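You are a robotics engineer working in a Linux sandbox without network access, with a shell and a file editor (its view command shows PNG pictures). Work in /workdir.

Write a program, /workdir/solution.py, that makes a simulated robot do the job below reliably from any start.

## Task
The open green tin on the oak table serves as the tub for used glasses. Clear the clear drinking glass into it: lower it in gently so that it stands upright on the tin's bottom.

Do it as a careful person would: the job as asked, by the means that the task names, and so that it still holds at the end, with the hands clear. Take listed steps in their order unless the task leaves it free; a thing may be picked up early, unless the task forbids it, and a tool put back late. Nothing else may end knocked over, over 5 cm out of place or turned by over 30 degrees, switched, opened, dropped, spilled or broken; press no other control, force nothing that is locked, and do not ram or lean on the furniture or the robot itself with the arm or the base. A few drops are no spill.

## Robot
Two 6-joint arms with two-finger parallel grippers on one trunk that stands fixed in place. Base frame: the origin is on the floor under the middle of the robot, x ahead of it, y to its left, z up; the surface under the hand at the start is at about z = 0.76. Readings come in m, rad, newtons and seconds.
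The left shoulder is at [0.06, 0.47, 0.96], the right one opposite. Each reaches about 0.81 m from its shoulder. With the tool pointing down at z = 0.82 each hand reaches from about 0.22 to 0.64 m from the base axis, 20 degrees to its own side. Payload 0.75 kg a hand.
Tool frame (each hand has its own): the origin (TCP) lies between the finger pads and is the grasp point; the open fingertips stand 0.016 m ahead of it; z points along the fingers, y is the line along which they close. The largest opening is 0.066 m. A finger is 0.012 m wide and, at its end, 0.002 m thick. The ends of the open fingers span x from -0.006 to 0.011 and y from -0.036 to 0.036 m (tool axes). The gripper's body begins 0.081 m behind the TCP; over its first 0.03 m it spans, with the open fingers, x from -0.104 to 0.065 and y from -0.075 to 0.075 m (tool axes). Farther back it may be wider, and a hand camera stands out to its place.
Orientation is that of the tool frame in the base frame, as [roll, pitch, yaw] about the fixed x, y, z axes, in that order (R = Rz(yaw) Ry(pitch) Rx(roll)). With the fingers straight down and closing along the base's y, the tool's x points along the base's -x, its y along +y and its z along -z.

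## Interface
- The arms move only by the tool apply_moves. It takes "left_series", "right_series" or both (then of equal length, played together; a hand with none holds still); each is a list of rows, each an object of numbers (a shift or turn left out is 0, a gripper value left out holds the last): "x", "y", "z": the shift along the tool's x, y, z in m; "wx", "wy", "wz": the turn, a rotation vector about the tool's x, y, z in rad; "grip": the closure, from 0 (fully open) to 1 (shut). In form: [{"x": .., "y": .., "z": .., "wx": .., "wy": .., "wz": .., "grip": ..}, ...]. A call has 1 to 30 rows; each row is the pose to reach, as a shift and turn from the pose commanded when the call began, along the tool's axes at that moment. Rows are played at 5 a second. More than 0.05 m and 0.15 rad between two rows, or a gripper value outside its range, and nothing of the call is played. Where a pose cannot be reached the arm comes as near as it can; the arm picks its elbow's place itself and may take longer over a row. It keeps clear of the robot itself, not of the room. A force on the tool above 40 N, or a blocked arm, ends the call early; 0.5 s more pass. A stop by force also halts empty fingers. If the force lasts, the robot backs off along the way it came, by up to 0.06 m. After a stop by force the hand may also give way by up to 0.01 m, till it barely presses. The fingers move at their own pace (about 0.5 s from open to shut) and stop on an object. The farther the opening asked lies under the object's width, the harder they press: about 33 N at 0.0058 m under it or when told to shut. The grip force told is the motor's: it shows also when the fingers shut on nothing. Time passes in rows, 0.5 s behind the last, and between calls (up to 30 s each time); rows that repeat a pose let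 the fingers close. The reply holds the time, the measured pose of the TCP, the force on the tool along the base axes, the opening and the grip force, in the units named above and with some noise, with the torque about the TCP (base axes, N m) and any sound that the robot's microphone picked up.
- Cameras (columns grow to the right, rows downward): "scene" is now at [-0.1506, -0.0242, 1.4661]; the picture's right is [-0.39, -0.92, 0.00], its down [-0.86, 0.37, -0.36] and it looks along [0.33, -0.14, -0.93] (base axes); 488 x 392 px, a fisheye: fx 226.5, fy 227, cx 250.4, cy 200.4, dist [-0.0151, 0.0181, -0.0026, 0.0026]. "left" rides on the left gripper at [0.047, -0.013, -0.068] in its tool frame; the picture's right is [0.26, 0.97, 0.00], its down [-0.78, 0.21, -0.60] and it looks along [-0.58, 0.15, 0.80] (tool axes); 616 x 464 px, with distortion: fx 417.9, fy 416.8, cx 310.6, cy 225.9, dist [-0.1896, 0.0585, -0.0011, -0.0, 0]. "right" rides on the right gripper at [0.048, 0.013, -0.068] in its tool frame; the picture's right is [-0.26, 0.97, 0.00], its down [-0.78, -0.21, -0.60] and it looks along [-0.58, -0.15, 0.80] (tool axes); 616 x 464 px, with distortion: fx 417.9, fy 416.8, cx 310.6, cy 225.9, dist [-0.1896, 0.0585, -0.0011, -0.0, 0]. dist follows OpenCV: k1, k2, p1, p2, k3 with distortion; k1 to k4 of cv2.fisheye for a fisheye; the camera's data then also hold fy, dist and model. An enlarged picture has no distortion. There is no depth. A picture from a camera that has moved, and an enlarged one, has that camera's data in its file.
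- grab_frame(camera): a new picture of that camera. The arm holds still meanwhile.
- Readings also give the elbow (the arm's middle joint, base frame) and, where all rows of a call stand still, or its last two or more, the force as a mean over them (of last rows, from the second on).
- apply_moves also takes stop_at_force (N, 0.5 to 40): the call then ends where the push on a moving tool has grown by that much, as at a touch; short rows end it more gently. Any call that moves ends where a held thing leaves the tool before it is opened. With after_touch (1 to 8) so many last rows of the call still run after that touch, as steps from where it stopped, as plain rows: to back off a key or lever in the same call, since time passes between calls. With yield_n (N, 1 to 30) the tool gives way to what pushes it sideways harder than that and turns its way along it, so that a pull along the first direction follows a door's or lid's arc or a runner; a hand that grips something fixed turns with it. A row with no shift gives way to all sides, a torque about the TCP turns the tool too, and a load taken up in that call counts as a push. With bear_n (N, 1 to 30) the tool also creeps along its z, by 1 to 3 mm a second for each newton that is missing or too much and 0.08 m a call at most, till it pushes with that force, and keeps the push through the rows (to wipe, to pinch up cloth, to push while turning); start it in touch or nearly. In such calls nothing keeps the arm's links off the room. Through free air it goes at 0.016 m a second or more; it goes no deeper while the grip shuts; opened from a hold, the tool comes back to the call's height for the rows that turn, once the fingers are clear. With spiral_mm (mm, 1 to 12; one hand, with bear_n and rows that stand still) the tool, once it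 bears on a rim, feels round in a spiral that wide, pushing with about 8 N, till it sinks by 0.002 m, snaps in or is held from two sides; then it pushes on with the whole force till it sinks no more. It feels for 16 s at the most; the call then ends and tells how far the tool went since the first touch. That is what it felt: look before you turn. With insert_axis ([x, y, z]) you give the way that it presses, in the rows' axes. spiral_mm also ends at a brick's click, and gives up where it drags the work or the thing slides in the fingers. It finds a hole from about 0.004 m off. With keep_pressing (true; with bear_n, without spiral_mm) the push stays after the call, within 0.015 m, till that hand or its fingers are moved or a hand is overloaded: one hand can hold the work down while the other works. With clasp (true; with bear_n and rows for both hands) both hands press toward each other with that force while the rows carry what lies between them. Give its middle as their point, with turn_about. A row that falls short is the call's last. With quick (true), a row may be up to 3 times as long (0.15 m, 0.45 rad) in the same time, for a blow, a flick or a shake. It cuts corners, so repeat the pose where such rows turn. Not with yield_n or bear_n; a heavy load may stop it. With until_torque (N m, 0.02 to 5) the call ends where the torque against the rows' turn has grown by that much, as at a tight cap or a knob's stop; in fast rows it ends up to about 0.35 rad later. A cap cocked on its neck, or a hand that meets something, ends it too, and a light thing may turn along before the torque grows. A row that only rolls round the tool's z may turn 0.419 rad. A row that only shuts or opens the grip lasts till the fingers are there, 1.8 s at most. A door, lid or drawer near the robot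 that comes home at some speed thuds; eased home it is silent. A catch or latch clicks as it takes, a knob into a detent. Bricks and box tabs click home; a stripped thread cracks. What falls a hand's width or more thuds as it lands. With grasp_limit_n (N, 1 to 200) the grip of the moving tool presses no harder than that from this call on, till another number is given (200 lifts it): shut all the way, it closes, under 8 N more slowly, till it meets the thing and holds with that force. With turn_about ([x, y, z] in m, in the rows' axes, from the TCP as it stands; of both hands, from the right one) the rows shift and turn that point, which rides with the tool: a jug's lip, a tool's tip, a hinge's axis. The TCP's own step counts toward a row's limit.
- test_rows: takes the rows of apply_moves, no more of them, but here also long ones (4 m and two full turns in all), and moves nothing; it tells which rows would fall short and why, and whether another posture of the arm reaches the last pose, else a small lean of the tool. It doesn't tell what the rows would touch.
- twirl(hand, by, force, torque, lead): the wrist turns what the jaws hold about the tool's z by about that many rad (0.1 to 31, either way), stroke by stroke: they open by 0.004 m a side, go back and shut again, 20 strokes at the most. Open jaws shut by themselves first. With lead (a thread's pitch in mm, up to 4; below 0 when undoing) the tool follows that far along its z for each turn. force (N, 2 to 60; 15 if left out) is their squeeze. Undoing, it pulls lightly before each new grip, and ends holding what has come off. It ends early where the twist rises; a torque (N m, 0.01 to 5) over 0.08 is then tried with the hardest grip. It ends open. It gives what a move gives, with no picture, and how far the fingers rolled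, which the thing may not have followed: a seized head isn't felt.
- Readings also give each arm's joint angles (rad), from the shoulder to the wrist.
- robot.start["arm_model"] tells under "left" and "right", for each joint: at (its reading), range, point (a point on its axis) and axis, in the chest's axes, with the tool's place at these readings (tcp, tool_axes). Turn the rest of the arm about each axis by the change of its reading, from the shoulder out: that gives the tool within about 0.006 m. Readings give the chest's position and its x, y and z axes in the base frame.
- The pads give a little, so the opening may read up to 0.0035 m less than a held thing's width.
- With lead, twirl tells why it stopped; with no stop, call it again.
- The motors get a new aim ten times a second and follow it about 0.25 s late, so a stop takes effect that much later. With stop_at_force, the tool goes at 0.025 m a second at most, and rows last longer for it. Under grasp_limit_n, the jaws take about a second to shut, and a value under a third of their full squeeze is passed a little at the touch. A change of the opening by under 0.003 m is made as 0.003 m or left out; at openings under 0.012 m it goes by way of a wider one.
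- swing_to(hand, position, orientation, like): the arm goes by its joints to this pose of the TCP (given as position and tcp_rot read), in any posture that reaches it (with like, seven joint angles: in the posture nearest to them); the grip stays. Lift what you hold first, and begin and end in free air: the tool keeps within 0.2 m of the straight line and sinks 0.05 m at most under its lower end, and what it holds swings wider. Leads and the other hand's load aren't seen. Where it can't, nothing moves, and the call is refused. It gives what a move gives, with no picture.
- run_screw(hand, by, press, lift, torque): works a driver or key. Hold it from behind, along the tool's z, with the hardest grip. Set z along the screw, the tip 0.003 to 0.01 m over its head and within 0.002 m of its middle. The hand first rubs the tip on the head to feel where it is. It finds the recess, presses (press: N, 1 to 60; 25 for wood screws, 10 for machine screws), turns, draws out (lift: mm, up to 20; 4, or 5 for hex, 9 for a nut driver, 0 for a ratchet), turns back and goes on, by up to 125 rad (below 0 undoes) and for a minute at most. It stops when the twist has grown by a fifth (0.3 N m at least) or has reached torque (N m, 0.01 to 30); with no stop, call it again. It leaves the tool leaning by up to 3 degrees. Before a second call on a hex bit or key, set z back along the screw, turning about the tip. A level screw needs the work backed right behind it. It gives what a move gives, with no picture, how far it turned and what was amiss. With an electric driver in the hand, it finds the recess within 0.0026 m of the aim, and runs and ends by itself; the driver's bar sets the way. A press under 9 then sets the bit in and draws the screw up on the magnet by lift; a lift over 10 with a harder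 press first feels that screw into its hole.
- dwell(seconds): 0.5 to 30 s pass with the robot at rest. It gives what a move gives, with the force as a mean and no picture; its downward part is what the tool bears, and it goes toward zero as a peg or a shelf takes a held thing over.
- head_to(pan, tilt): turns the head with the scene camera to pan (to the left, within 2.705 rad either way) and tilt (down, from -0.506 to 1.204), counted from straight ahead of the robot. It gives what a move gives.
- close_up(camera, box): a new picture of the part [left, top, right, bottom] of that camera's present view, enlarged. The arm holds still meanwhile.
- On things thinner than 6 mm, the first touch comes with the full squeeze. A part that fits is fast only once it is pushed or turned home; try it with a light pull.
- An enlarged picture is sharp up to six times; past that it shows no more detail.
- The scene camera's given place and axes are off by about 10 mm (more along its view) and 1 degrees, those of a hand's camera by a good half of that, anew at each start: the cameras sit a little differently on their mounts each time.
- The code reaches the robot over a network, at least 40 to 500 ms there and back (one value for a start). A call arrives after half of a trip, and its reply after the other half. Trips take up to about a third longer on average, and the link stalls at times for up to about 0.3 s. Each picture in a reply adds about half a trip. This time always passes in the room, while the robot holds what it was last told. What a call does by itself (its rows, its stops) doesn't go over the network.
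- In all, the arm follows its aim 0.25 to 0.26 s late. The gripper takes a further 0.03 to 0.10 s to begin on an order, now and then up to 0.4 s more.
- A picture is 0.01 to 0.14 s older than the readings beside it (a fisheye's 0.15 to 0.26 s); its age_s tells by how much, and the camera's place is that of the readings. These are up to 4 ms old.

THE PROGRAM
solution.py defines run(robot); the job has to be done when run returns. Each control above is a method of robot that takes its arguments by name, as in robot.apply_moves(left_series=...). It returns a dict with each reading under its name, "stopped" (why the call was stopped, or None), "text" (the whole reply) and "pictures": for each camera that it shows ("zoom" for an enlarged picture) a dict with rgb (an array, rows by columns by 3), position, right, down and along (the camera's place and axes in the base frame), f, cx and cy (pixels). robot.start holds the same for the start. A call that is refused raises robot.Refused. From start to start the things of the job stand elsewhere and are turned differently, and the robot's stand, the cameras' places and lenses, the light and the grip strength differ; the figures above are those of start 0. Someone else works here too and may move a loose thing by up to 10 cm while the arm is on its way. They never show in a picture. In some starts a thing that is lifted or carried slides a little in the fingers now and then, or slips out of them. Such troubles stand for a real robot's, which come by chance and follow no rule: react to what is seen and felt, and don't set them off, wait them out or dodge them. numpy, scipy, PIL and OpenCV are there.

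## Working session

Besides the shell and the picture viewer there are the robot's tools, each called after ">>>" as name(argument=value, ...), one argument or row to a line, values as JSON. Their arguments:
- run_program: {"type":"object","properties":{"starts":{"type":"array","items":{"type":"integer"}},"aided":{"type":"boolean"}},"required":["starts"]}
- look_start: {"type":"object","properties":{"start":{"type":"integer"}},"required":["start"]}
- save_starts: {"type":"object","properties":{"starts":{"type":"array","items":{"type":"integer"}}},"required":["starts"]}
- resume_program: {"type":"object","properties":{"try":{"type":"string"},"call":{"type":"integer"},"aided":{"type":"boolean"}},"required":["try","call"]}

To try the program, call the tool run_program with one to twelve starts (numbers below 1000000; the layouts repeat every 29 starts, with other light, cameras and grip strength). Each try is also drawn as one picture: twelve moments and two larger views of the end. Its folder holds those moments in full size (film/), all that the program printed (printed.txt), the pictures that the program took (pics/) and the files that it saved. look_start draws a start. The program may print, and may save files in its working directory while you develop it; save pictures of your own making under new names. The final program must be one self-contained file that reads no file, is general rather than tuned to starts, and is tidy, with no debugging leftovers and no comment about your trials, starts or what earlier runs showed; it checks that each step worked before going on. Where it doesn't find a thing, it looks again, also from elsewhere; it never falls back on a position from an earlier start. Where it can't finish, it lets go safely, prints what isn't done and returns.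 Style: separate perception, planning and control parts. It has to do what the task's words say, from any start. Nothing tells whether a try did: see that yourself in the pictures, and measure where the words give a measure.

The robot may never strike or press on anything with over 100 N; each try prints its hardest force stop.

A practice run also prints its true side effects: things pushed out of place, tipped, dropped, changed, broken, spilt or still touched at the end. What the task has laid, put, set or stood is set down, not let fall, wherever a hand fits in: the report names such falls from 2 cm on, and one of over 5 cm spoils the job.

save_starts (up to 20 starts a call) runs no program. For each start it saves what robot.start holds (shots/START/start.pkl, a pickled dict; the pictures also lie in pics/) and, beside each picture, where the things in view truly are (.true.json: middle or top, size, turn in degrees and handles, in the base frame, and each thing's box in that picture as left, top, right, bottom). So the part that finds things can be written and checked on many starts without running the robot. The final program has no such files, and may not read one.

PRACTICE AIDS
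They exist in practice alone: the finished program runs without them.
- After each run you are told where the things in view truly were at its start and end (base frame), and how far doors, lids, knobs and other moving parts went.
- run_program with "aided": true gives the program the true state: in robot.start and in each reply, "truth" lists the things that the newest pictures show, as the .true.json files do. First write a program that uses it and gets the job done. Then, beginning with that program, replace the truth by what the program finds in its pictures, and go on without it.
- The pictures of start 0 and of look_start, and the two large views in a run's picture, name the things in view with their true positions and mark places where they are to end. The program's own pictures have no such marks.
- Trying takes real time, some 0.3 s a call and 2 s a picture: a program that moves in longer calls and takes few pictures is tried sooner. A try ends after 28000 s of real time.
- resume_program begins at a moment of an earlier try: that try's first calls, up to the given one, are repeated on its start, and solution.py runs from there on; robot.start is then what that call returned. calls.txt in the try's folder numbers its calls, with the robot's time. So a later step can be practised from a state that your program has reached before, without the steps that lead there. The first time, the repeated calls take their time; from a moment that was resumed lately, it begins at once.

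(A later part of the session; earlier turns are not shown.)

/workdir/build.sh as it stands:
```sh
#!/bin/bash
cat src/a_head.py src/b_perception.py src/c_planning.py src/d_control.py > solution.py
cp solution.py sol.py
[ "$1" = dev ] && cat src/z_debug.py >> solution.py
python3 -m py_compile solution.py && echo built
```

```bash
cd /workdir && ./build.sh dev && cat src/z_debug.py summ.py
```

```text
built


# ======== development logging (not part of the solution) ========
import pickle as _pk, builtins as _b, traceback as _tb
np.set_printoptions(precision=3,suppress=True,linewidth=200)
_f=open('out.txt','w'); _g=open('moves.txt','w'); _LOG=[]; _T={}; _J={}
def print(*a): _f.write(' '.join(map(str,a))+'\n'); _f.flush()
_call=Link.call
def _logged(self,name,**k):
    r=_call(self,name,**k)
    tr={t['name']:t for t in r.get('truth',[])}
    if r.get('pictures'):
        _T.update(tr); _J['seen']='tumbler' in tr
        _LOG.append(dict(name=name,args=k,pics={c:{a:b for a,b in p.items() if a!='rgb'} for c,p in r['pictures'].items()},truth=tr,st={a:b for a,b in self.readings.items() if a not in('pictures','truth','text')},tag=_J.get('tag'),shift=_J['job'].head.shift.copy()))
    if r.get('stopped'): print('  STOPPED',name,r['stopped'][:150])
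    for l in r['text'].split('\n'):
        if not l.startswith(('left_','right_','chest','head pan','time_s','taken','left joints','right joints','stops so','stopped in')) and 'times;' not in l: print('  NOTE',l[:200])
    if 'time_s' in r:
        for h in SHOULDERS:
            _J['fmax']=max(_J.get('fmax',0),np.linalg.norm(r[h+'_contact_force']))
            if h+'_series' in k:
                a=_J['job'].arms[h]; p=a.pose; rad=unit(level(p.wrist-SHOULDERS[h])); F=np.array(r[h+'_contact_force']); row=k[h+'_series'][-1]
                d=p.rotation@np.array([row.get(c,0) for c in 'xyz'])
                _g.write(f"{r['time_s']} {h} {_J.get('tag')} str {stretch(h,p):.3f} cmd r {d@rad*1000:.0f} z {d[2]*1000:.0f} pos {_mm(p.position)} Fr {F@rad:.1f} Fz {F[2]:.1f} |F| {np.linalg.norm(F):.1f} Fb {a.bearing_down:.1f} gap {r[h+'_finger_gap']} gf {r[h+'_grip_force']} {'STOP' if r['stopped'] else ''}\n"); _g.flush()
    return r
Link.call=_logged
def _true(n,dz): return np.array(_T[n]['centre'])+dz*UP if n in _T else np.full(3,np.nan)
def _mm(v): return None if v is None else np.round(np.asarray(v)*1000).astype(int) if np.all(np.isfinite(v)) else '?'
def _rep(arm,tag):
    if _J['aided']: arm.link.picture(arm.hand)
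    g=_T.get('tumbler',{}); p=arm.true_pose
    print(f" {tag} t{arm.link.readings['time_s']} gap {arm.reading('finger_gap')} F {arm.bearing_down:.1f} tcp",_mm(p.position),'str %.3f'%stretch(arm.hand,arm.pose),*(('| glass',_mm(g['centre']),'tilt',g['tilt'],'foot',g['foot_top_z'][0],'intool',_mm(p.rotation.T@(np.array(g['centre'])-p.position))) if g else ()))
def _wrap(cls,name,before=None,after=None):
    f=getattr(cls,name)
    def g(self,*a,**k):
        _J['tag']=name
        if before: before(self,*a)
        r=f(self,*a,**k)
        if after: after(self,r,*a)
        return r
    setattr(cls,name,g)
_wrap(Job,'survey',after=lambda s,r:print('survey t',s.head.link.readings['time_s'],'glass',_mm(s.glass),'err',_mm(s.glass-_true('tumbler',.046)),'tin',_mm(s.tin),'err',_mm(s.tin-_true('games tin',.043)),'tilt',_T.get('tumbler',{}).get('tilt')))
_wrap(Job,'plan',after=lambda s,r:print('plan',r.hold.hand,round(np.degrees(r.hold.lean),1),r.hold.side,_mm(r.spot),r.last_hand))
_wrap(Job,'align_head',after=lambda s,r,a:print('align shift',_mm(s.head.shift),'tin err',_mm(s.tin-_true('games tin',.043))))
_wrap(Arm,'locate',after=lambda s,r,c,z:print('  locate',_mm(r),'err',None if r is None else _mm(r-(_true('tumbler',.046) if z==RIM_Z else _true('games tin',.043))),'skew',np.degrees(Rotation.from_matrix(s.skew).as_rotvec()).round(1),'off',_mm(s.camera_offset),round(float(s.fingers_seen),2)))
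_wrap(Head,'tin_near',after=lambda s,r,p:print('  tin_near err',None if r is None else _mm(r-_true('games tin',.043))) if r is None or _J['job'].pickup else None)
_wrap(Arm,'set_opening',before=lambda s,*a:_rep(s,'preclose') if a[-1]==0 else None,after=lambda s,r,*a:_rep(s,'closed') if a[-1]==0 else None)
_wrap(Job,'lift',after=lambda s,r,a,z:_rep(a,'lifted'))
_wrap(Job,'pick',after=lambda s,r,p:print('  hold lean %.1f'%np.degrees(r[0].lean)))
_wrap(Arm,'lower_to_touch',before=lambda s,g:_rep(s,'over'),after=lambda s,r,g:_rep(s,'touch left %.4f'%r))
_wrap(Job,'set_down',after=lambda s,r,a,g,w:_rep(a,'released'))
_wrap(Job,'let_go',before=lambda s:(s.head.link.picture('scene'),print('  truth',_T.get('tumbler'))) if _J['aided'] else None)
_init=Job.__init__
def _i(self,robot): _J['job']=self; _init(self,robot)
Job.__init__=_i
_run=run
def run(robot):
    _J['aided']='truth' in robot.start
    try: _run(robot)
    except Exception: print(_tb.format_exc()); raise
    finally:
        print('fmax %.0f'%_J.get('fmax',0),'END',_T.get('tumbler',{}).get('centre'),_T.get('tumbler',{}).get('tilt'),_T.get('games tin',{}).get('centre'))
        _pk.dump(_LOG,open('log.pkl','wb'))
import sys,glob,re
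for d in sorted(glob.glob(f'runs/{sys.argv[1]}_*'),key=lambda d:int(d.split('start')[1])):
    t=open(d+'/out.txt').read().split('\n')
    plans=[l[5:].split(' [')[0].replace(' None','').rsplit(' ',1)[0] if 'None' in l else l[5:].split(' [')[0]+'>T' for l in t if l.startswith('plan')]
    plans=[p for i,p in enumerate(plans) if i or len(plans)==1]
    print(d[5:],'|',' ; '.join(plans),'|',[l[:4] for l in t if l.startswith(('Done','Not done'))],[l for l in t if l.startswith('fmax')][0][:7],'stops',sum('STOPPED' in l for l in t))
    for l in t:
        if l.startswith(('Setback','While','Traceback','  NOTE')) or 'tin_near err None' in l: print('     ',l[:130])
    for i,l in enumerate(t):
        if l.startswith(' closed') and 'intool' in l:
            seq=[re.search(r'tilt (\d+).*intool \[(.*)\]',x) for x in t[i:i+8] if x.startswith((' closed',' lifted',' over',' touch')) and 'intool' in x][:4]
            print('      hold',' > '.join(f"{m[1]}deg({','.join(m[2].split())})" for m in seq))
```

>>> run_program(
  starts=[2,14,15,31,43,44],
  aided=true,
)

```text
start 2: the program ran to its end; ended at 401 s after 352 calls; force stops 40, the hardest at 40 N; side effects: tumbler is still touched; tumbler does not stay where it was left; picture: runs/013_start2/film.png
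truly, at the start (base frame, m): tumbler middle [0.705, -0.156, 0.806], turned 67.0 degrees; games tin middle [0.683, 0.189, 0.802], turned 144.0 degrees
truly, at the end (base frame, m): tumbler middle [0.595, 0.019, 0.829], turned 53.0 degrees; games tin middle [0.683, 0.189, 0.802], turned 144.0 degrees; right table drawer middle [0.76, -0.25, 0.65], slid to 0.0 (shut 0.0, open 0.33)
truly, parts that move: right table drawer slides from 0 (shut) to 330 (open) mm: 0 at the start, 0 to 0 on the way, 0 at the end; remote power key slides from 0 (shut) to 2 (open) mm: -0 at the start, -0 to -0 on the way, -0 at the end; remote louder key slides from 0 (shut) to 2 (open) mm: -0 at the start, -0 to -0 on the way, -0 at the end; remote channel key slides from 0 (shut) to 2 (open) mm: -0 at the start, -0 to -0 on the way, -0 at the end; remote quieter key slides from 0 (shut) to 2 (open) mm: -0 at the start, -0 to -0 on the way, -0 at the end

start 14: the program ran to its end; ended at 529 s after 403 calls; force stops 44, the hardest at 40 N; side effects: none; picture: runs/013_start14/film.png
truly, at the start (base frame, m): tumbler middle [0.656, -0.142, 0.806], turned 3.0 degrees; games tin middle [0.681, 0.235, 0.802], turned -137.0 degrees
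truly, at the end (base frame, m): tumbler middle [0.759, -0.074, 0.806], turned -26.0 degrees; games tin middle [0.681, 0.235, 0.802], turned -137.0 degrees
truly, parts that move: remote power key slides from 0 (shut) to 2 (open) mm: -0 at the start, -0 to -0 on the way, -0 at the end; right table drawer slides from 0 (shut) to 330 (open) mm: 0 at the start, 0 to 0 on the way, 0 at the end; remote louder key slides from 0 (shut) to 2 (open) mm: -0 at the start, -0 to -0 on the way, -0 at the end

start 15: the program ran to its end; ended at 188 s after 156 calls; force stops 0; side effects: none; picture: runs/013_start15/film.png
truly, at the start (base frame, m): tumbler middle [0.675, -0.151, 0.806], turned 40.0 degrees; games tin middle [0.681, 0.223, 0.802], turned 129.0 degrees
truly, at the end (base frame, m): tumbler middle [0.668, 0.235, 0.81], turned 59.0 degrees; games tin middle [0.681, 0.223, 0.802], turned 129.0 degrees
truly, parts that move: remote power key slides from 0 (shut) to 2 (open) mm: -0 at the start, -0 to -0 on the way, -0 at the end; right table drawer slides from 0 (shut) to 330 (open) mm: 0 at the start, 0 to 0 on the way, 0 at the end; remote louder key slides from 0 (shut) to 2 (open) mm: -0 at the start, -0 to -0 on the way, -0 at the end; remote quieter key slides from 0 (shut) to 2 (open) mm: -0 at the start, -0 to -0 on the way, -0 at the end; remote channel key slides from 0 (shut) to 2 (open) mm: -0 at the start, -0 to -0 on the way, -0 at the end; remote mute key slides from 0 (shut) to 2 (open) mm: -0 at the start, -0 to -0 on the way, -0 at the end; left table drawer slides from 0 (shut) to 330 (open) mm: 0 at the start, 0 to 0 on the way, 0 at the end

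start 31: the program ran to its end; ended at 579 s after 453 calls; force stops 18, the hardest at 40 N; side effects: none; picture: runs/013_start31/film.png
truly, at the start (base frame, m): tumbler middle [0.705, -0.156, 0.806], turned 67.0 degrees; games tin middle [0.683, 0.189, 0.802], turned 144.0 degrees
truly, at the end (base frame, m): tumbler middle [0.636, 0.001, 0.806], turned 38.0 degrees; games tin middle [0.683, 0.189, 0.802], turned 144.0 degrees
truly, parts that move: right table drawer slides from 0 (shut) to 330 (open) mm: 0 at the start, 0 to 0 on the way, 0 at the end; remote power key slides from 0 (shut) to 2 (open) mm: -0 at the start, -0 to -0 on the way, -0 at the end; remote louder key slides from 0 (shut) to 2 (open) mm: -0 at the start, -0 to -0 on the way, -0 at the end; remote channel key slides from 0 (shut) to 2 (open) mm: -0 at the start, -0 to -0 on the way, -0 at the end; remote quieter key slides from 0 (shut) to 2 (open) mm: -0 at the start, -0 to -0 on the way, -0 at the end

start 43: the program ran to its end; ended at 438 s after 342 calls; force stops 59, the hardest at 40 N; side effects: tumbler is still touched; tumbler does not stay where it was left; picture: runs/013_start43/film.png
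truly, at the start (base frame, m): tumbler middle [0.656, -0.142, 0.806], turned 3.0 degrees; games tin middle [0.681, 0.235, 0.802], turned -137.0 degrees
truly, at the end (base frame, m): tumbler middle [0.63, 0.026, 0.821], turned 14.0 degrees; games tin middle [0.681, 0.235, 0.802], turned -137.0 degrees; remote power key middle [0.857, 0.322, 0.784], slid to -0.0 (shut 0.0, open 0.002); remote louder key middle [0.891, 0.32, 0.784], slid to -0.0 (shut 0.0, open 0.002); right table drawer middle [0.76, -0.35, 0.65], slid to 0.0 (shut 0.0, open 0.33); left table drawer middle [0.76, 0.35, 0.65], slid to 0.0 (shut 0.0, open 0.33)
truly, parts that move: remote power key slides from 0 (shut) to 2 (open) mm: -0 at the start, -0 to -0 on the way, -0 at the end; right table drawer slides from 0 (shut) to 330 (open) mm: 0 at the start, 0 to 0 on the way, 0 at the end; remote louder key slides from 0 (shut) to 2 (open) mm: -0 at the start, -0 to -0 on the way, -0 at the end; remote quieter key slides from 0 (shut) to 2 (open) mm: -0 at the start, -0 to -0 on the way, -0 at the end; remote channel key slides from 0 (shut) to 2 (open) mm: -0 at the start, -0 to -0 on the way, -0 at the end; remote mute key slides from 0 (shut) to 2 (open) mm: -0 at the start, -0 to -0 on the way, -0 at the end; left table drawer slides from 0 (shut) to 330 (open) mm: 0 at the start, 0 to 0 on the way, 0 at the end

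start 44: the program ran to its end; ended at 531 s after 807 calls; force stops 0; side effects: none; picture: runs/013_start44/film.png
truly, at the start (base frame, m): tumbler middle [0.675, -0.151, 0.806], turned 40.0 degrees; games tin middle [0.681, 0.223, 0.802], turned 129.0 degrees
truly, at the end (base frame, m): tumbler middle [0.649, 0.246, 0.81], turned 63.0 degrees; games tin middle [0.681, 0.224, 0.802], turned 130.0 degrees
truly, parts that move: remote power key slides from 0 (shut) to 2 (open) mm: -0 at the start, -0 to -0 on the way, -0 at the end; right table drawer slides from 0 (shut) to 330 (open) mm: 0 at the start, 0 to 0 on the way, 0 at the end; remote louder key slides from 0 (shut) to 2 (open) mm: -0 at the start, -0 to -0 on the way, -0 at the end; remote quieter key slides from 0 (shut) to 2 (open) mm: -0 at the start, -0 to -0 on the way, -0 at the end; remote channel key slides from 0 (shut) to 2 (open) mm: -0 at the start, -0 to -0 on the way, -0 at the end; remote mute key slides from 0 (shut) to 2 (open) mm: -0 at the start, -0 to -0 on the way, -0 at the end; left table drawer slides from 0 (shut) to 330 (open) mm: 0 at the start, 0 to 0 on the way, 0 at the end
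```

```bash
cd /workdir && python3 summ.py 013 | cut -c1-220 | head -150
```

```text
013_start2 | right 52.5 -1>T ; right 57.5 -1>T ; right 57.5 1>T ; left 45.0 -1 ; left 50.0 -1 ; left 57.5 1 ; left 57.5 1 ; left 57.5 1 ; left 57.5 -1 | ['Not '] fmax 38 stops 41
      Setback: the glass is no longer where it was seen.
      Setback: the glass slipped out of the fingers.
      Setback: the left arm does not get to its goal.
      Setback: the left arm does not get to its goal.
      Setback: the left arm does not get to its goal.
      Setback: the left arm does not get to its goal.
      Setback: the left arm does not get to its goal.
      Setback: the left arm does not get to its goal.
      While letting go: the left arm does not get to its goal.
      Setback: the left arm does not get to its goal.
      While letting go: the left arm does not get to its goal.
      Setback: the left arm does not get to its goal.
      While letting go: the left arm does not get to its goal.
      hold 2deg(35,12,30)
      hold 4deg(39,-50,21) > 4deg(37,-49,20) > 12deg(37,-50,25) > 12deg(35,-52,25)
      hold 3deg(29,16,29) > 5deg(23,17,36) > 8deg(23,16,35)
      hold 3deg(33,15,30) > 6deg(29,17,37) > 6deg(31,17,42)
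      hold 7deg(41,-62,16) > 7deg(41,-63,19)
      hold 3deg(51,-62,12) > 4deg(50,-64,23) > 5deg(50,-65,22)
      hold 6deg(52,-64,13) > 6deg(49,-66,22) > 8deg(49,-65,21)
      hold 11deg(39,15,28)
013_start14 | right 45.0 -1>T ; right 55.0 -1>T ; right 57.5 1>T ; right 57.5 -1>T ; right 57.5 1>T ; right 57.5 -1>T ; right 57.5 1>T | ['Not '] fmax 38 stops 44
      Setback: the glass is no longer where it was seen.
      Setback: the right arm does not get to its goal.
      Setback: the right arm does not get to its goal.
      Setback: the right arm does not get to its goal.
      Setback: the right arm does not get to its goal.
      Setback: the right arm does not get to its goal.
      Setback: the right arm does not get to its goal.
      While letting go: the right arm does not get to its goal.
      Setback: the right arm does not get to its goal.
      While letting go: the right arm does not get to its goal.
      Setback: the right arm does not get to its goal.
      While letting go: the right arm does not get to its goal.
      Setback: the right arm does not get to its goal.
      Setback: no upright glass is to be seen.
      hold 2deg(37,33,22) > 1deg(36,34,24)
      hold 1deg(40,-36,18) > 2deg(41,-37,17) > 1deg(40,-36,18)
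      hold 3deg(38,39,18) > 7deg(35,40,23) > 6deg(36,40,24)
      hold 4deg(41,-36,10) > 12deg(39,-36,22) > 10deg(38,-35,23)
      hold 10deg(42,48,16) > 11deg(38,46,25) > 15deg(36,48,25)
      hold 9deg(45,-45,14)
013_start15 | right 45.0 -1>T ; left 50.0 1 ; right 57.5 -1>T ; left 45.0 1 | ['Done'] fmax 37 stops 0
      Setback: the glass is no longer where it was seen.
      hold 1deg(28,28,30) > 3deg(25,30,31) > 10deg(26,29,32) > 10deg(24,29,32)
      hold 1deg(39,27,28) > 3deg(38,29,30) > 3deg(38,28,30) > 3deg(38,27,29)
      hold 2deg(34,-35,27) > 13deg(30,-36,32) > 11deg(30,-39,36) > 9deg(29,-41,35)
013_start31 | right 52.5 -1>T ; left 52.5 -1 ; left 57.5 1 ; left 57.5 1 ; left 57.5 -1 ; right 57.5 -1>T ; right 57.5 1>T ; left 45.0 -1 ; left 45.0 -1 ; left 50.0 1 | ['Not '] fmax 37 stops 18
      Setback: the left arm does not get to its goal.
      Setback: the left arm does not get to its goal.
      Setback: the left arm does not get to its goal.
      Setback: the left arm does not get to its goal.
      Setback: the right arm does not get to its goal.
      Setback: the left arm does not get to its goal.
      Setback: the left arm does not get to its goal.
      Setback: the left arm does not get to its goal.
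      hold 2deg(31,15,32) > 3deg(29,16,34) > 6deg(31,15,32) > 6deg(29,14,33)
      hold 2deg(38,12,27) > 3deg(34,12,36)
      hold 7deg(42,-60,16) > 8deg(42,-62,16) > 7deg(40,-61,17)
      hold 5deg(47,-62,13) > 5deg(47,-63,14) > 6deg(46,-61,15)
      hold 3deg(45,10,20) > 8deg(37,14,34) > 11deg(38,12,34)
      hold 2deg(35,12,29) > 2deg(34,13,30) > 4deg(33,13,31)
      hold 3deg(41,-51,23) > 4deg(39,-50,25) > 6deg(40,-50,25) > 5deg(40,-51,25)
      hold 2deg(28,15,29) > 2deg(27,17,31)
      hold 3deg(30,15,30) > 2deg(26,18,32) > 6deg(28,16,34)
      hold 6deg(40,-58,19) > 3deg(38,-55,23) > 6deg(39,-58,22)
013_start43 | right 57.5 -1>T ; left 57.5 1 ; left 57.5 -1 ; left 57.5 1 ; left 57.5 -1 ; left 57.5 1 ; left 57.5 -1 | ['Not '] fmax 38 stops 59
      Setback: the left arm does not get to its goal.
      Setback: the left arm does not get to its goal.
      Setback: the left arm does not get to its goal.
      Setback: the left arm does not get to its goal.
      Setback: the left arm does not get to its goal.
      While letting go: the left arm does not get to its goal.
      Setback: the left arm does not get to its goal.
      While letting go: the left arm does not get to its goal.
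      Setback: the left arm does not get to its goal.
      While letting go: the left arm does not get to its goal.
      Setback: the left arm does not get to its goal.
      Setback: the left arm does not get to its goal.
      While letting go: the left arm does not get to its goal.
      Setback: the left arm does not get to its goal.
      While letting go: the left arm does not get to its goal.
      hold 2deg(47,36,16) > 7deg(41,38,23) > 17deg(33,44,23) > 16deg(35,45,23)
      hold 3deg(42,-49,18) > 3deg(40,-49,21)
      hold 3deg(39,20,30) > 7deg(40,20,30) > 4deg(39,21,30)
      hold 6deg(43,-51,20) > 9deg(44,-52,22) > 6deg(43,-50,22)
      hold 4deg(46,18,20) > 9deg(38,21,34) > 12deg(39,22,33)
      hold 6deg(52,-53,17)
      hold 9deg(45,24,26)
013_start44 | right 47.5 -1>T ; right 45.0 -1>T ; left 47.5 1 | ['Not '] fmax 34 stops 0
      Setback: the glass is no longer where it was seen.
      Setback: no upright glass is to be seen.
      Setback: no upright glass is to be seen.
      Setback: no upright glass is to be seen.
      Setback: no upright glass is to be seen.
      Setback: no upright glass is to be seen.
      Setback: no upright glass is to be seen.
      Setback: no upright glass is to be seen.
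      Setback: no upright glass is to be seen.
      hold 5deg(26,32,31) > 5deg(24,31,33) > 11deg(26,29,34) > 12deg(23,29,34)
      hold 5deg(35,-38,25) > 10deg(35,-38,25) > 6deg(36,-39,25) > 7deg(35,-42,24)
```

```bash
cd /workdir && head -60 runs/013_start2/out.txt | cut -c1-200; head -70 runs/013_start2/moves.txt
```

```text
survey t 7.4 glass [ 715 -125  852] err [10 31  0] tin [687 222 845] err [ 4 33  0] tilt 0
plan right 55.0 -1 [637  25 760] left
  locate [686 205 839] err [ 3 16 -6] skew [ 5.6  1.4 -2. ] off [-3 -5  1] 0.84
align shift [ -2 -17  15] tin err [ 3 16  0]
survey t 14.6 glass [ 714 -141  852] err [ 9 15  0] tin [686 205 845] err [ 3 16  0] tilt 0
plan right 52.5 -1 [628  32 760] left
  locate [ 699 -145  851] err [-6 11 -1] skew [ 4.9 -2.3 -2.7] off [-2  5  6] 0.71
  locate None err None skew [ 4.9 -2.3 -2.7] off [-2  6  5] 0.77
Setback: the glass is no longer where it was seen.
  truth {'name': 'tumbler', 'centre': [0.681, -0.088, 0.806], 'size': [0.08, 0.078, 0.092], 'yaw': 68.0, 'tilt': 0, 'foot_top_z': [0.76, 0.852]}
  STOPPED apply_moves stopped in row 5 (right hand): the force on the tool passed its limit at 40 N (the readings are from after the stop); the commanded pose is now the me
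survey t 30.6 glass [689 -74 852] err [ 8 14  0] tin [686 205 845] err [ 3 16  0] tilt 0
plan right 57.5 -1 [631  34 760] left
  locate [672 -72 855] err [-9 16  3] skew [ 4.2 -2.  -2.8] off [-2  6  5] 0.78
  locate [674 -76 854] err [-7 12  2] skew [ 3.9 -3.5 -3.4] off [-2  6  5] 0.78
 preclose t45.1 gap 0.066 F 5.3 tcp [ 690 -106  852] str 0.570 | glass [681 -88 806] tilt 0 foot 0.76 intool [37 16 29]
 closed t46.7 gap 0.0075 F 4.8 tcp [ 691 -106  852] str 0.571 | glass [686 -91 807] tilt 2 foot 0.759 intool [35 12 30]
  hold lean 50.0
  STOPPED apply_moves stopped in row 4 (right hand): the held thing left the tool; the commanded pose is now the measured one
Setback: the glass slipped out of the fingers.
  truth {'name': 'tumbler', 'centre': [0.686, -0.096, 0.806], 'size': [0.08, 0.078, 0.092], 'yaw': 60.0, 'tilt': 0, 'foot_top_z': [0.76, 0.852]}
  tin_near err [ 3 16  0]
survey t 59.4 glass [693 -82 852] err [ 7 14  0] tin [686 205 845] err [ 3 16  0] tilt 0
plan right 57.5 1 [633  38 760] left
  locate [676 -80 855] err [-10  16   3] skew [ 4.2 -1.9 -3. ] off [-2  6  4] 0.78
  locate [678 -85 850] err [-8 11 -2] skew [ 5.3 -1.  -4. ] off [-2  6  4] 0.78
 preclose t73.3 gap 0.0658 F 5.7 tcp [653 -63 846] str 0.569 | glass [686 -96 806] tilt 0 foot 0.76 intool [ 38 -42  24]
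 closed t74.9 gap 0.0069 F 4.5 tcp [652 -61 846] str 0.570 | glass [ 690 -100  808] tilt 4 foot 0.759 intool [ 39 -50  21]
  hold lean 47.5
 lifted t77.8 gap 0.0068 F -10.8 tcp [650 -62 886] str 0.571 | glass [ 688 -100  849] tilt 4 foot 0.799 intool [ 37 -49  20]
 over t81.8 gap 0.006 F 3.3 tcp [588  53 889] str 0.586 | glass [638  28 851] tilt 12 foot 0.795 intool [ 37 -50  25]
 touch left 0.0021 t91.0 gap 0.0058 F 7.5 tcp [587  53 849] str 0.584 | glass [637  27 812] tilt 12 foot 0.756 intool [ 35 -52  25]
 released t95.7 gap 0.0423 F -9.0 tcp [576  26 900] str 0.560 | glass [636  35 806] tilt 0 foot 0.76 intool [ 57 -40  87]
survey t 103.1 glass [641  49 852] err [ 5 14  0] tin [686 205 845] err [ 3 16  0] tilt 0
plan left 45.0 -1 None left
  locate [639  52 853] err [ 3 17  1] skew [ 5.4  1.  -2.8] off [-4 -5  1] 0.9
  locate [641  48 852] err [ 5 13  0] skew [ 5.4 -0.8 -3.8] off [-4 -5  1] 0.9
 preclose t117.1 gap 0.066 F 3.8 tcp [620  20 847] str 0.573 | glass [636  35 806] tilt 0 foot 0.76 intool [31 18 30]
 closed t118.7 gap 0.007 F 6.0 tcp [620  19 847] str 0.573 | glass [635  31 808] tilt 3 foot 0.759 intool [29 16 29]
  hold lean 47.5
  STOPPED apply_moves stopped in row 4 (left hand): the force on the tool passed its limit at 40 N (the readings are from after the stop); the commanded pose is now the mea
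  STOPPED apply_moves stopped in row 4 (left hand): the force on the tool passed its limit at 40 N (the readings are from after the stop); the commanded pose is now the mea
Setback: the left arm does not get to its goal.
  truth {'name': 'tumbler', 'centre': [0.637, 0.033, 0.813], 'size': [0.08, 0.078, 0.092], 'yaw': 81.0, 'tilt': 5, 'foot_top_z': [0.764, 0.863]}
 over t125.8 gap 0.0047 F -12.9 tcp [616  24 853] str 0.573 | glass [637  32 813] tilt 5 foot 0.764 intool [23 17 36]
 touch left 0.0005 t141.0 gap 0.0047 F 8.6 tcp [621  19 849] str 0.572 | glass [642  26 810] tilt 8 foot 0.759 intool [23 16 35]
 released t146.0 gap 0.0422 F -9.5 tcp [600  42 896] str 0.547 | glass [643  24 806] tilt 0 foot 0.76 intool [38  9 94]
survey t 152.9 glass [648  38 852] err [ 5 14  0] tin [686 205 845] err [ 3 16  0] tilt 0
plan left 50.0 -1 None left
  locate [647  42 851] err [ 4 18 -1] skew [ 5.3  0.9 -3. ] off [-4 -5  1] 0.9
  STOPPED apply_moves stopped in row 1 (left hand): the force on the tool passed its limit at 40 N (the readings are from after the stop); the commanded pose is now the mea
  locate [649  39 851] err [ 6 15 -1] skew [ 5.3 -0.1 -4.3] off [-4 -5  1] 0.9
 preclose t170.5 gap 0.066 F 4.6 tcp [629  12 852] str 0.574 | glass [643  24 806] tilt 0 foot 0.76 intool [36 15 30]
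 closed t172.3 gap 0.0062 F 4.5 tcp [628  10 851] str 0.575 | glass [644  21 808] tilt 3 foot 0.759 intool [33 15 30]
  hold lean 52.5
  STOPPED apply_moves stopped in row 4 (left hand): the force on the tool passed its limit at 40 N (the readings are from after the stop); the commanded pose is now the mea
  STOPPED apply_moves stopped in row 3 (left hand): the force on the tool passed its limit at 40 N (the readings are from after the stop); the commanded pose is now the mea
Setback: the left arm does not get to its goal.
  truth {'name': 'tumbler', 'centre': [0.645, 0.019, 0.811], 'size': [0.08, 0.078, 0.092], 'yaw': 59.0, 'tilt': 6, 'foot_top_z': [0.76, 0.862]}
 over t179.1 gap 0.0042 F -14.0 tcp [623  12 855] str 0.574 | glass [645  19 811] tilt 6 foot 0.76 intool [29 17 37]
2.4 left survey str 0.406 cmd r -73 z 19 pos [ 284  470 1099] Fr 12.9 Fz 7.4 |F| 15.0 Fb -6.7 gap 0.066 gf 0.1 
4.6 right survey str 0.406 cmd r -70 z 73 pos [ 283 -469 1099] Fr 9.3 Fz 2.5 |F| 9.7 Fb -6.4 gap 0.066 gf 0.0 
11.2 left align_head str 0.522 cmd r 265 z 31 pos [ 520  250 1049] Fr -20.3 Fz -7.6 |F| 21.7 Fb 4.3 gap 0.066 gf 0.0 
14.6 left survey str 0.407 cmd r -256 z 142 pos [ 288  471 1095] Fr 13.7 Fz 7.1 |F| 15.5 Fb -7.2 gap 0.066 gf 0.0 
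19.2 right pick str 0.553 cmd r 366 z 37 pos [ 610 -175  957] Fr -21.3 Fz -3.6 |F| 21.6 Fb 3.2 gap 0.066 gf 0.0 
21.7 right locate str 0.585 cmd r 73 z -59 pos [ 683 -163  889] Fr -32.4 Fz -0.5 |F| 32.4 Fb 4.5 gap 0.066 gf 0.1 
23.8 right survey str 0.584 cmd r -3 z 101 pos [ 684 -163  910] Fr -31.5 Fz -2.6 |F| 31.6 Fb 3.2 gap 0.066 gf 0.0 STOP
25.4 right survey str 0.585 cmd r -5 z 80 pos [ 684 -163  958] Fr 25.2 Fz -0.8 |F| 25.2 Fb -7.2 gap 0.066 gf 0.0 
26.6 right survey str 0.585 cmd r -2 z 32 pos [ 683 -163  996] Fr 37.9 Fz 5.6 |F| 38.3 Fb -6.2 gap 0.066 gf 0.0 
30.6 right survey str 0.399 cmd r -297 z 397 pos [ 279 -473 1104] Fr 11.7 Fz 7.8 |F| 14.1 Fb -6.1 gap 0.066 gf 0.0 
35.2 right pick str 0.526 cmd r 376 z 11 pos [ 575 -123  942] Fr -22.6 Fz -1.9 |F| 22.7 Fb 4.3 gap 0.066 gf 0.1 
37.7 right locate str 0.587 cmd r 88 z -42 pos [660 -90 894] Fr -19.5 Fz 0.9 |F| 19.6 Fb 3.7 gap 0.066 gf 0.0 
39.5 right locate str 0.545 cmd r -15 z -6 pos [ 662 -118  864] Fr 27.8 Fz -7.7 |F| 29.0 Fb -9.1 gap 0.066 gf 0.1 
40.8 right locate str 0.543 cmd r -0 z 25 pos [ 662 -118  889] Fr 26.7 Fz -6.9 |F| 27.6 Fb -9.3 gap 0.066 gf 0.1 
42.3 right locate str 0.556 cmd r 18 z -22 pos [ 679 -110  892] Fr -25.9 Fz 3.1 |F| 26.2 Fb 5.2 gap 0.066 gf 0.0 
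43.7 right locate str 0.559 cmd r -1 z -26 pos [ 680 -112  867] Fr -27.2 Fz 3.1 |F| 27.5 Fb 4.3 gap 0.066 gf 0.1 
45.1 right locate str 0.570 cmd r 11 z -15 pos [ 690 -106  852] Fr -30.5 Fz 4.7 |F| 30.9 Fb 5.3 gap 0.066 gf 0.1 
46.7 right set_opening str 0.571 cmd r 0 z 0 pos [ 691 -106  852] Fr -14.9 Fz 4.5 |F| 15.6 Fb 4.8 gap 0.0075 gf 33.0 
48.3 right lift str 0.572 cmd r 1 z 39 pos [ 686 -110  852] Fr 4.3 Fz -10.8 |F| 11.6 Fb -10.9 gap 0.0072 gf 32.7 
50.1 right lift str 0.572 cmd r 3 z 39 pos [ 691 -108  897] Fr 7.0 Fz 0.5 |F| 7.0 Fb -0.2 gap 0.0 gf 24.7 STOP
51.4 right set_opening str 0.572 cmd r 0 z 0 pos [ 692 -108  898] Fr 3.9 Fz 0.3 |F| 4.0 Fb -0.1 gap 0.0418 gf 0.1 
53.2 right survey str 0.584 cmd r 2 z 92 pos [ 690 -107  963] Fr -4.3 Fz -9.1 |F| 10.1 Fb -8.0 gap 0.0418 gf 0.1 
54.2 right survey str 0.584 cmd r -1 z 27 pos [ 691 -108  992] Fr 9.4 Fz -4.9 |F| 10.6 Fb -7.1 gap 0.0418 gf 0.0 
58.4 right survey str 0.392 cmd r -245 z 463 pos [ 276 -473 1103] Fr 10.6 Fz 7.4 |F| 13.0 Fb -5.6 gap 0.0418 gf 0.0 
59.4 right set_opening str 0.392 cmd r 0 z 0 pos [ 275 -474 1103] Fr 7.0 Fz 3.4 |F| 7.8 Fb -4.4 gap 0.0658 gf 0.1 
64.0 right pick str 0.523 cmd r 375 z 14 pos [ 582 -128  944] Fr -22.2 Fz -1.5 |F| 22.2 Fb 4.6 gap 0.0658 gf 0.0 
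66.2 right locate str 0.586 cmd r 79 z -49 pos [653 -84 894] Fr -35.9 Fz -2.3 |F| 36.0 Fb 3.1 gap 0.0658 gf 0.1 
67.8 right locate str 0.548 cmd r -16 z -9 pos [634 -85 861] Fr 29.8 Fz -5.9 |F| 30.4 Fb -7.8 gap 0.0658 gf 0.2 
69.1 right locate str 0.545 cmd r -1 z 25 pos [636 -87 887] Fr 27.6 Fz -5.6 |F| 28.2 Fb -8.4 gap 0.0658 gf 0.0 
70.5 right locate str 0.556 cmd r 16 z -24 pos [646 -74 887] Fr -27.7 Fz 2.4 |F| 27.8 Fb 5.0 gap 0.0658 gf 0.1 
72.0 right locate str 0.560 cmd r -0 z -24 pos [645 -70 863] Fr -27.3 Fz 2.7 |F| 27.5 Fb 4.3 gap 0.0658 gf 0.0 
73.3 right locate str 0.569 cmd r 10 z -16 pos [653 -63 846] Fr -22.3 Fz 5.1 |F| 22.9 Fb 5.7 gap 0.0658 gf 0.1 
74.9 right set_opening str 0.570 cmd r 0 z 0 pos [652 -61 846] Fr -10.2 Fz 4.2 |F| 11.1 Fb 4.5 gap 0.0069 gf 33.7 
76.5 right lift str 0.571 cmd r 1 z 40 pos [646 -66 846] Fr 3.6 Fz -11.4 |F| 12.0 Fb -11.5 gap 0.0069 gf 33.3 
77.8 right lift str 0.571 cmd r 4 z 41 pos [650 -62 886] Fr 22.0 Fz -8.7 |F| 23.7 Fb -10.8 gap 0.0068 gf 33.1 
80.6 right lift str 0.584 cmd r 8 z -0 pos [591  51 919] Fr -34.9 Fz -1.4 |F| 34.9 Fb 2.8 gap 0.0068 gf 33.2 
81.8 right lift str 0.586 cmd r -2 z -32 pos [588  53 889] Fr -27.7 Fz 1.1 |F| 27.7 Fb 3.3 gap 0.006 gf 33.4 
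83.0 right lower_to_touch str 0.586 cmd r -1 z -9 pos [589  54 886] Fr 2.0 Fz 3.1 |F| 3.8 Fb 3.0 gap 0.0059 gf 33.0 
84.2 right lower_to_touch str 0.584 cmd r -3 z -9 pos [587  53 875] Fr 0.4 Fz 2.5 |F| 2.6 Fb 2.5 gap 0.0059 gf 33.1 
85.2 right lower_to_touch str 0.584 cmd r -0 z -6 pos [587  52 867] Fr -14.1 Fz 1.5 |F| 14.3 Fb 2.1 gap 0.0059 gf 32.6 
86.0 right lower_to_touch str 0.585 cmd r 1 z -4 pos [586  51 859] Fr -34.4 Fz 2.3 |F| 34.5 Fb 3.5 gap 0.0058 gf 33.1 
87.0 right lower_to_touch str 0.585 cmd r 2 z -3 pos [589  53 860] Fr -0.5 Fz 1.7 |F| 1.8 Fb 1.7 gap 0.0058 gf 32.8 
87.8 right lower_to_touch str 0.585 cmd r -2 z -3 pos [589  53 858] Fr -15.8 Fz 0.5 |F| 15.9 Fb 0.9 gap 0.0058 gf 33.0 
88.6 right lower_to_touch str 0.584 cmd r -1 z -3 pos [588  52 856] Fr 10.2 Fz 2.2 |F| 10.5 Fb 2.0 gap 0.0058 gf 32.8 
89.4 right lower_to_touch str 0.584 cmd r -1 z -3 pos [588  52 855] Fr 8.1 Fz 2.7 |F| 8.6 Fb 2.5 gap 0.0058 gf 33.2 
90.2 right lower_to_touch str 0.584 cmd r -1 z -3 pos [588  51 849] Fr -34.2 Fz 2.5 |F| 34.4 Fb 3.1 gap 0.0058 gf 33.2 
91.0 right lower_to_touch str 0.584 cmd r 1 z -3 pos [587  53 849] Fr -28.5 Fz 7.1 |F| 29.4 Fb 7.5 gap 0.0058 gf 33.2 
92.3 right set_opening str 0.585 cmd r -0 z 5 pos [587  54 850] Fr -26.7 Fz 1.5 |F| 26.8 Fb 1.9 gap 0.0423 gf 0.1 
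94.5 right set_opening str 0.562 cmd r -25 z 50 pos [574  26 877] Fr 30.9 Fz -6.2 |F| 31.5 Fb -8.4 gap 0.0423 gf 0.1 
95.7 right set_opening str 0.560 cmd r 0 z 23 pos [576  26 900] Fr 30.7 Fz -5.9 |F| 31.4 Fb -9.0 gap 0.0423 gf 0.1 
97.7 right survey str 0.574 cmd r 1 z 90 pos [574  24 983] Fr -3.8 Fz -9.4 |F| 10.1 Fb -8.2 gap 0.0423 gf 0.0 
102.1 right survey str 0.401 cmd r -282 z 513 pos [ 277 -473 1104] Fr 10.5 Fz 5.1 |F| 11.8 Fb -6.4 gap 0.0423 gf 0.0 
103.1 right set_opening str 0.400 cmd r 0 z 0 pos [ 276 -474 1104] Fr 10.4 Fz 8.4 |F| 13.4 Fb -4.6 gap 0.066 gf 0.0 
107.5 left pick str 0.550 cmd r 297 z -3 pos [546  97 954] Fr -28.1 Fz -4.3 |F| 28.4 Fb 4.7 gap 0.066 gf 0.1 
110.1 left locate str 0.586 cmd r 88 z -50 pos [612  54 889] Fr -35.4 Fz -0.4 |F| 35.4 Fb 5.2 gap 0.066 gf 0.0 
111.7 left locate str 0.549 cmd r -3 z -1 pos [602  44 862] Fr 30.8 Fz -6.3 |F| 31.5 Fb -8.6 gap 0.066 gf 0.1 
112.9 left locate str 0.543 cmd r -1 z 26 pos [598  41 889] Fr 29.6 Fz -5.3 |F| 30.2 Fb -8.6 gap 0.066 gf 0.0 
114.3 left locate str 0.558 cmd r 19 z -24 pos [612  29 892] Fr -29.5 Fz 1.2 |F| 29.5 Fb 4.3 gap 0.066 gf 0.1 
115.7 left locate str 0.562 cmd r -1 z -27 pos [612  28 866] Fr -21.7 Fz 2.9 |F| 21.9 Fb 4.4 gap 0.066 gf 0.1 
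117.1 left locate str 0.573 cmd r 11 z -17 pos [620  20 847] Fr -32.0 Fz 2.6 |F| 32.2 Fb 3.8 gap 0.066 gf 0.1 
118.7 left set_opening str 0.573 cmd r 0 z 0 pos [620  19 847] Fr -15.4 Fz 5.4 |F| 16.4 Fb 6.0 gap 0.007 gf 33.4 
120.5 left lift str 0.573 cmd r 0 z 41 pos [615  21 849] Fr 27.8 Fz -11.4 |F| 30.1 Fb -12.8 gap 0.0048 gf 33.7 
121.8 left lift str 0.573 cmd r 5 z 39 pos [614  23 849] Fr -18.1 Fz -0.7 |F| 18.2 Fb 0.2 gap 0.0047 gf 33.1 STOP
123.2 left lift str 0.573 cmd r 6 z 40 pos [614  22 850] Fr 30.7 Fz -11.2 |F| 32.7 Fb -12.8 gap 0.0047 gf 33.3 
124.4 left lift str 0.573 cmd r 6 z 39 pos [614  22 849] Fr -8.8 Fz -0.3 |F| 8.8 Fb 0.2 gap 0.0047 gf 32.8 STOP
125.8 left lift str 0.573 cmd r 6 z 40 pos [616  24 853] Fr 7.6 Fz -12.5 |F| 14.6 Fb -12.9 gap 0.0047 gf 33.4 
127.0 left lower_to_touch str 0.573 cmd r 5 z -3 pos [621  18 863] Fr 26.5 Fz -6.3 |F| 27.3 Fb -7.8 gap 0.0047 gf 33.5 
127.8 left lower_to_touch str 0.571 cmd r -3 z -3 pos [620  21 857] Fr 35.3 Fz -8.8 |F| 36.4 Fb -10.6 gap 0.0047 gf 33.3 
128.6 left lower_to_touch str 0.571 cmd r 0 z -3 pos [620  21 857] Fr 18.7 Fz -8.9 |F| 20.7 Fb -9.9 gap 0.0047 gf 33.1 
129.6 left lower_to_touch str 0.572 cmd r 0 z -3 pos [620  20 859] Fr -2.5 Fz -4.8 |F| 5.5 Fb -4.6 gap 0.0047 gf 32.6 
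```

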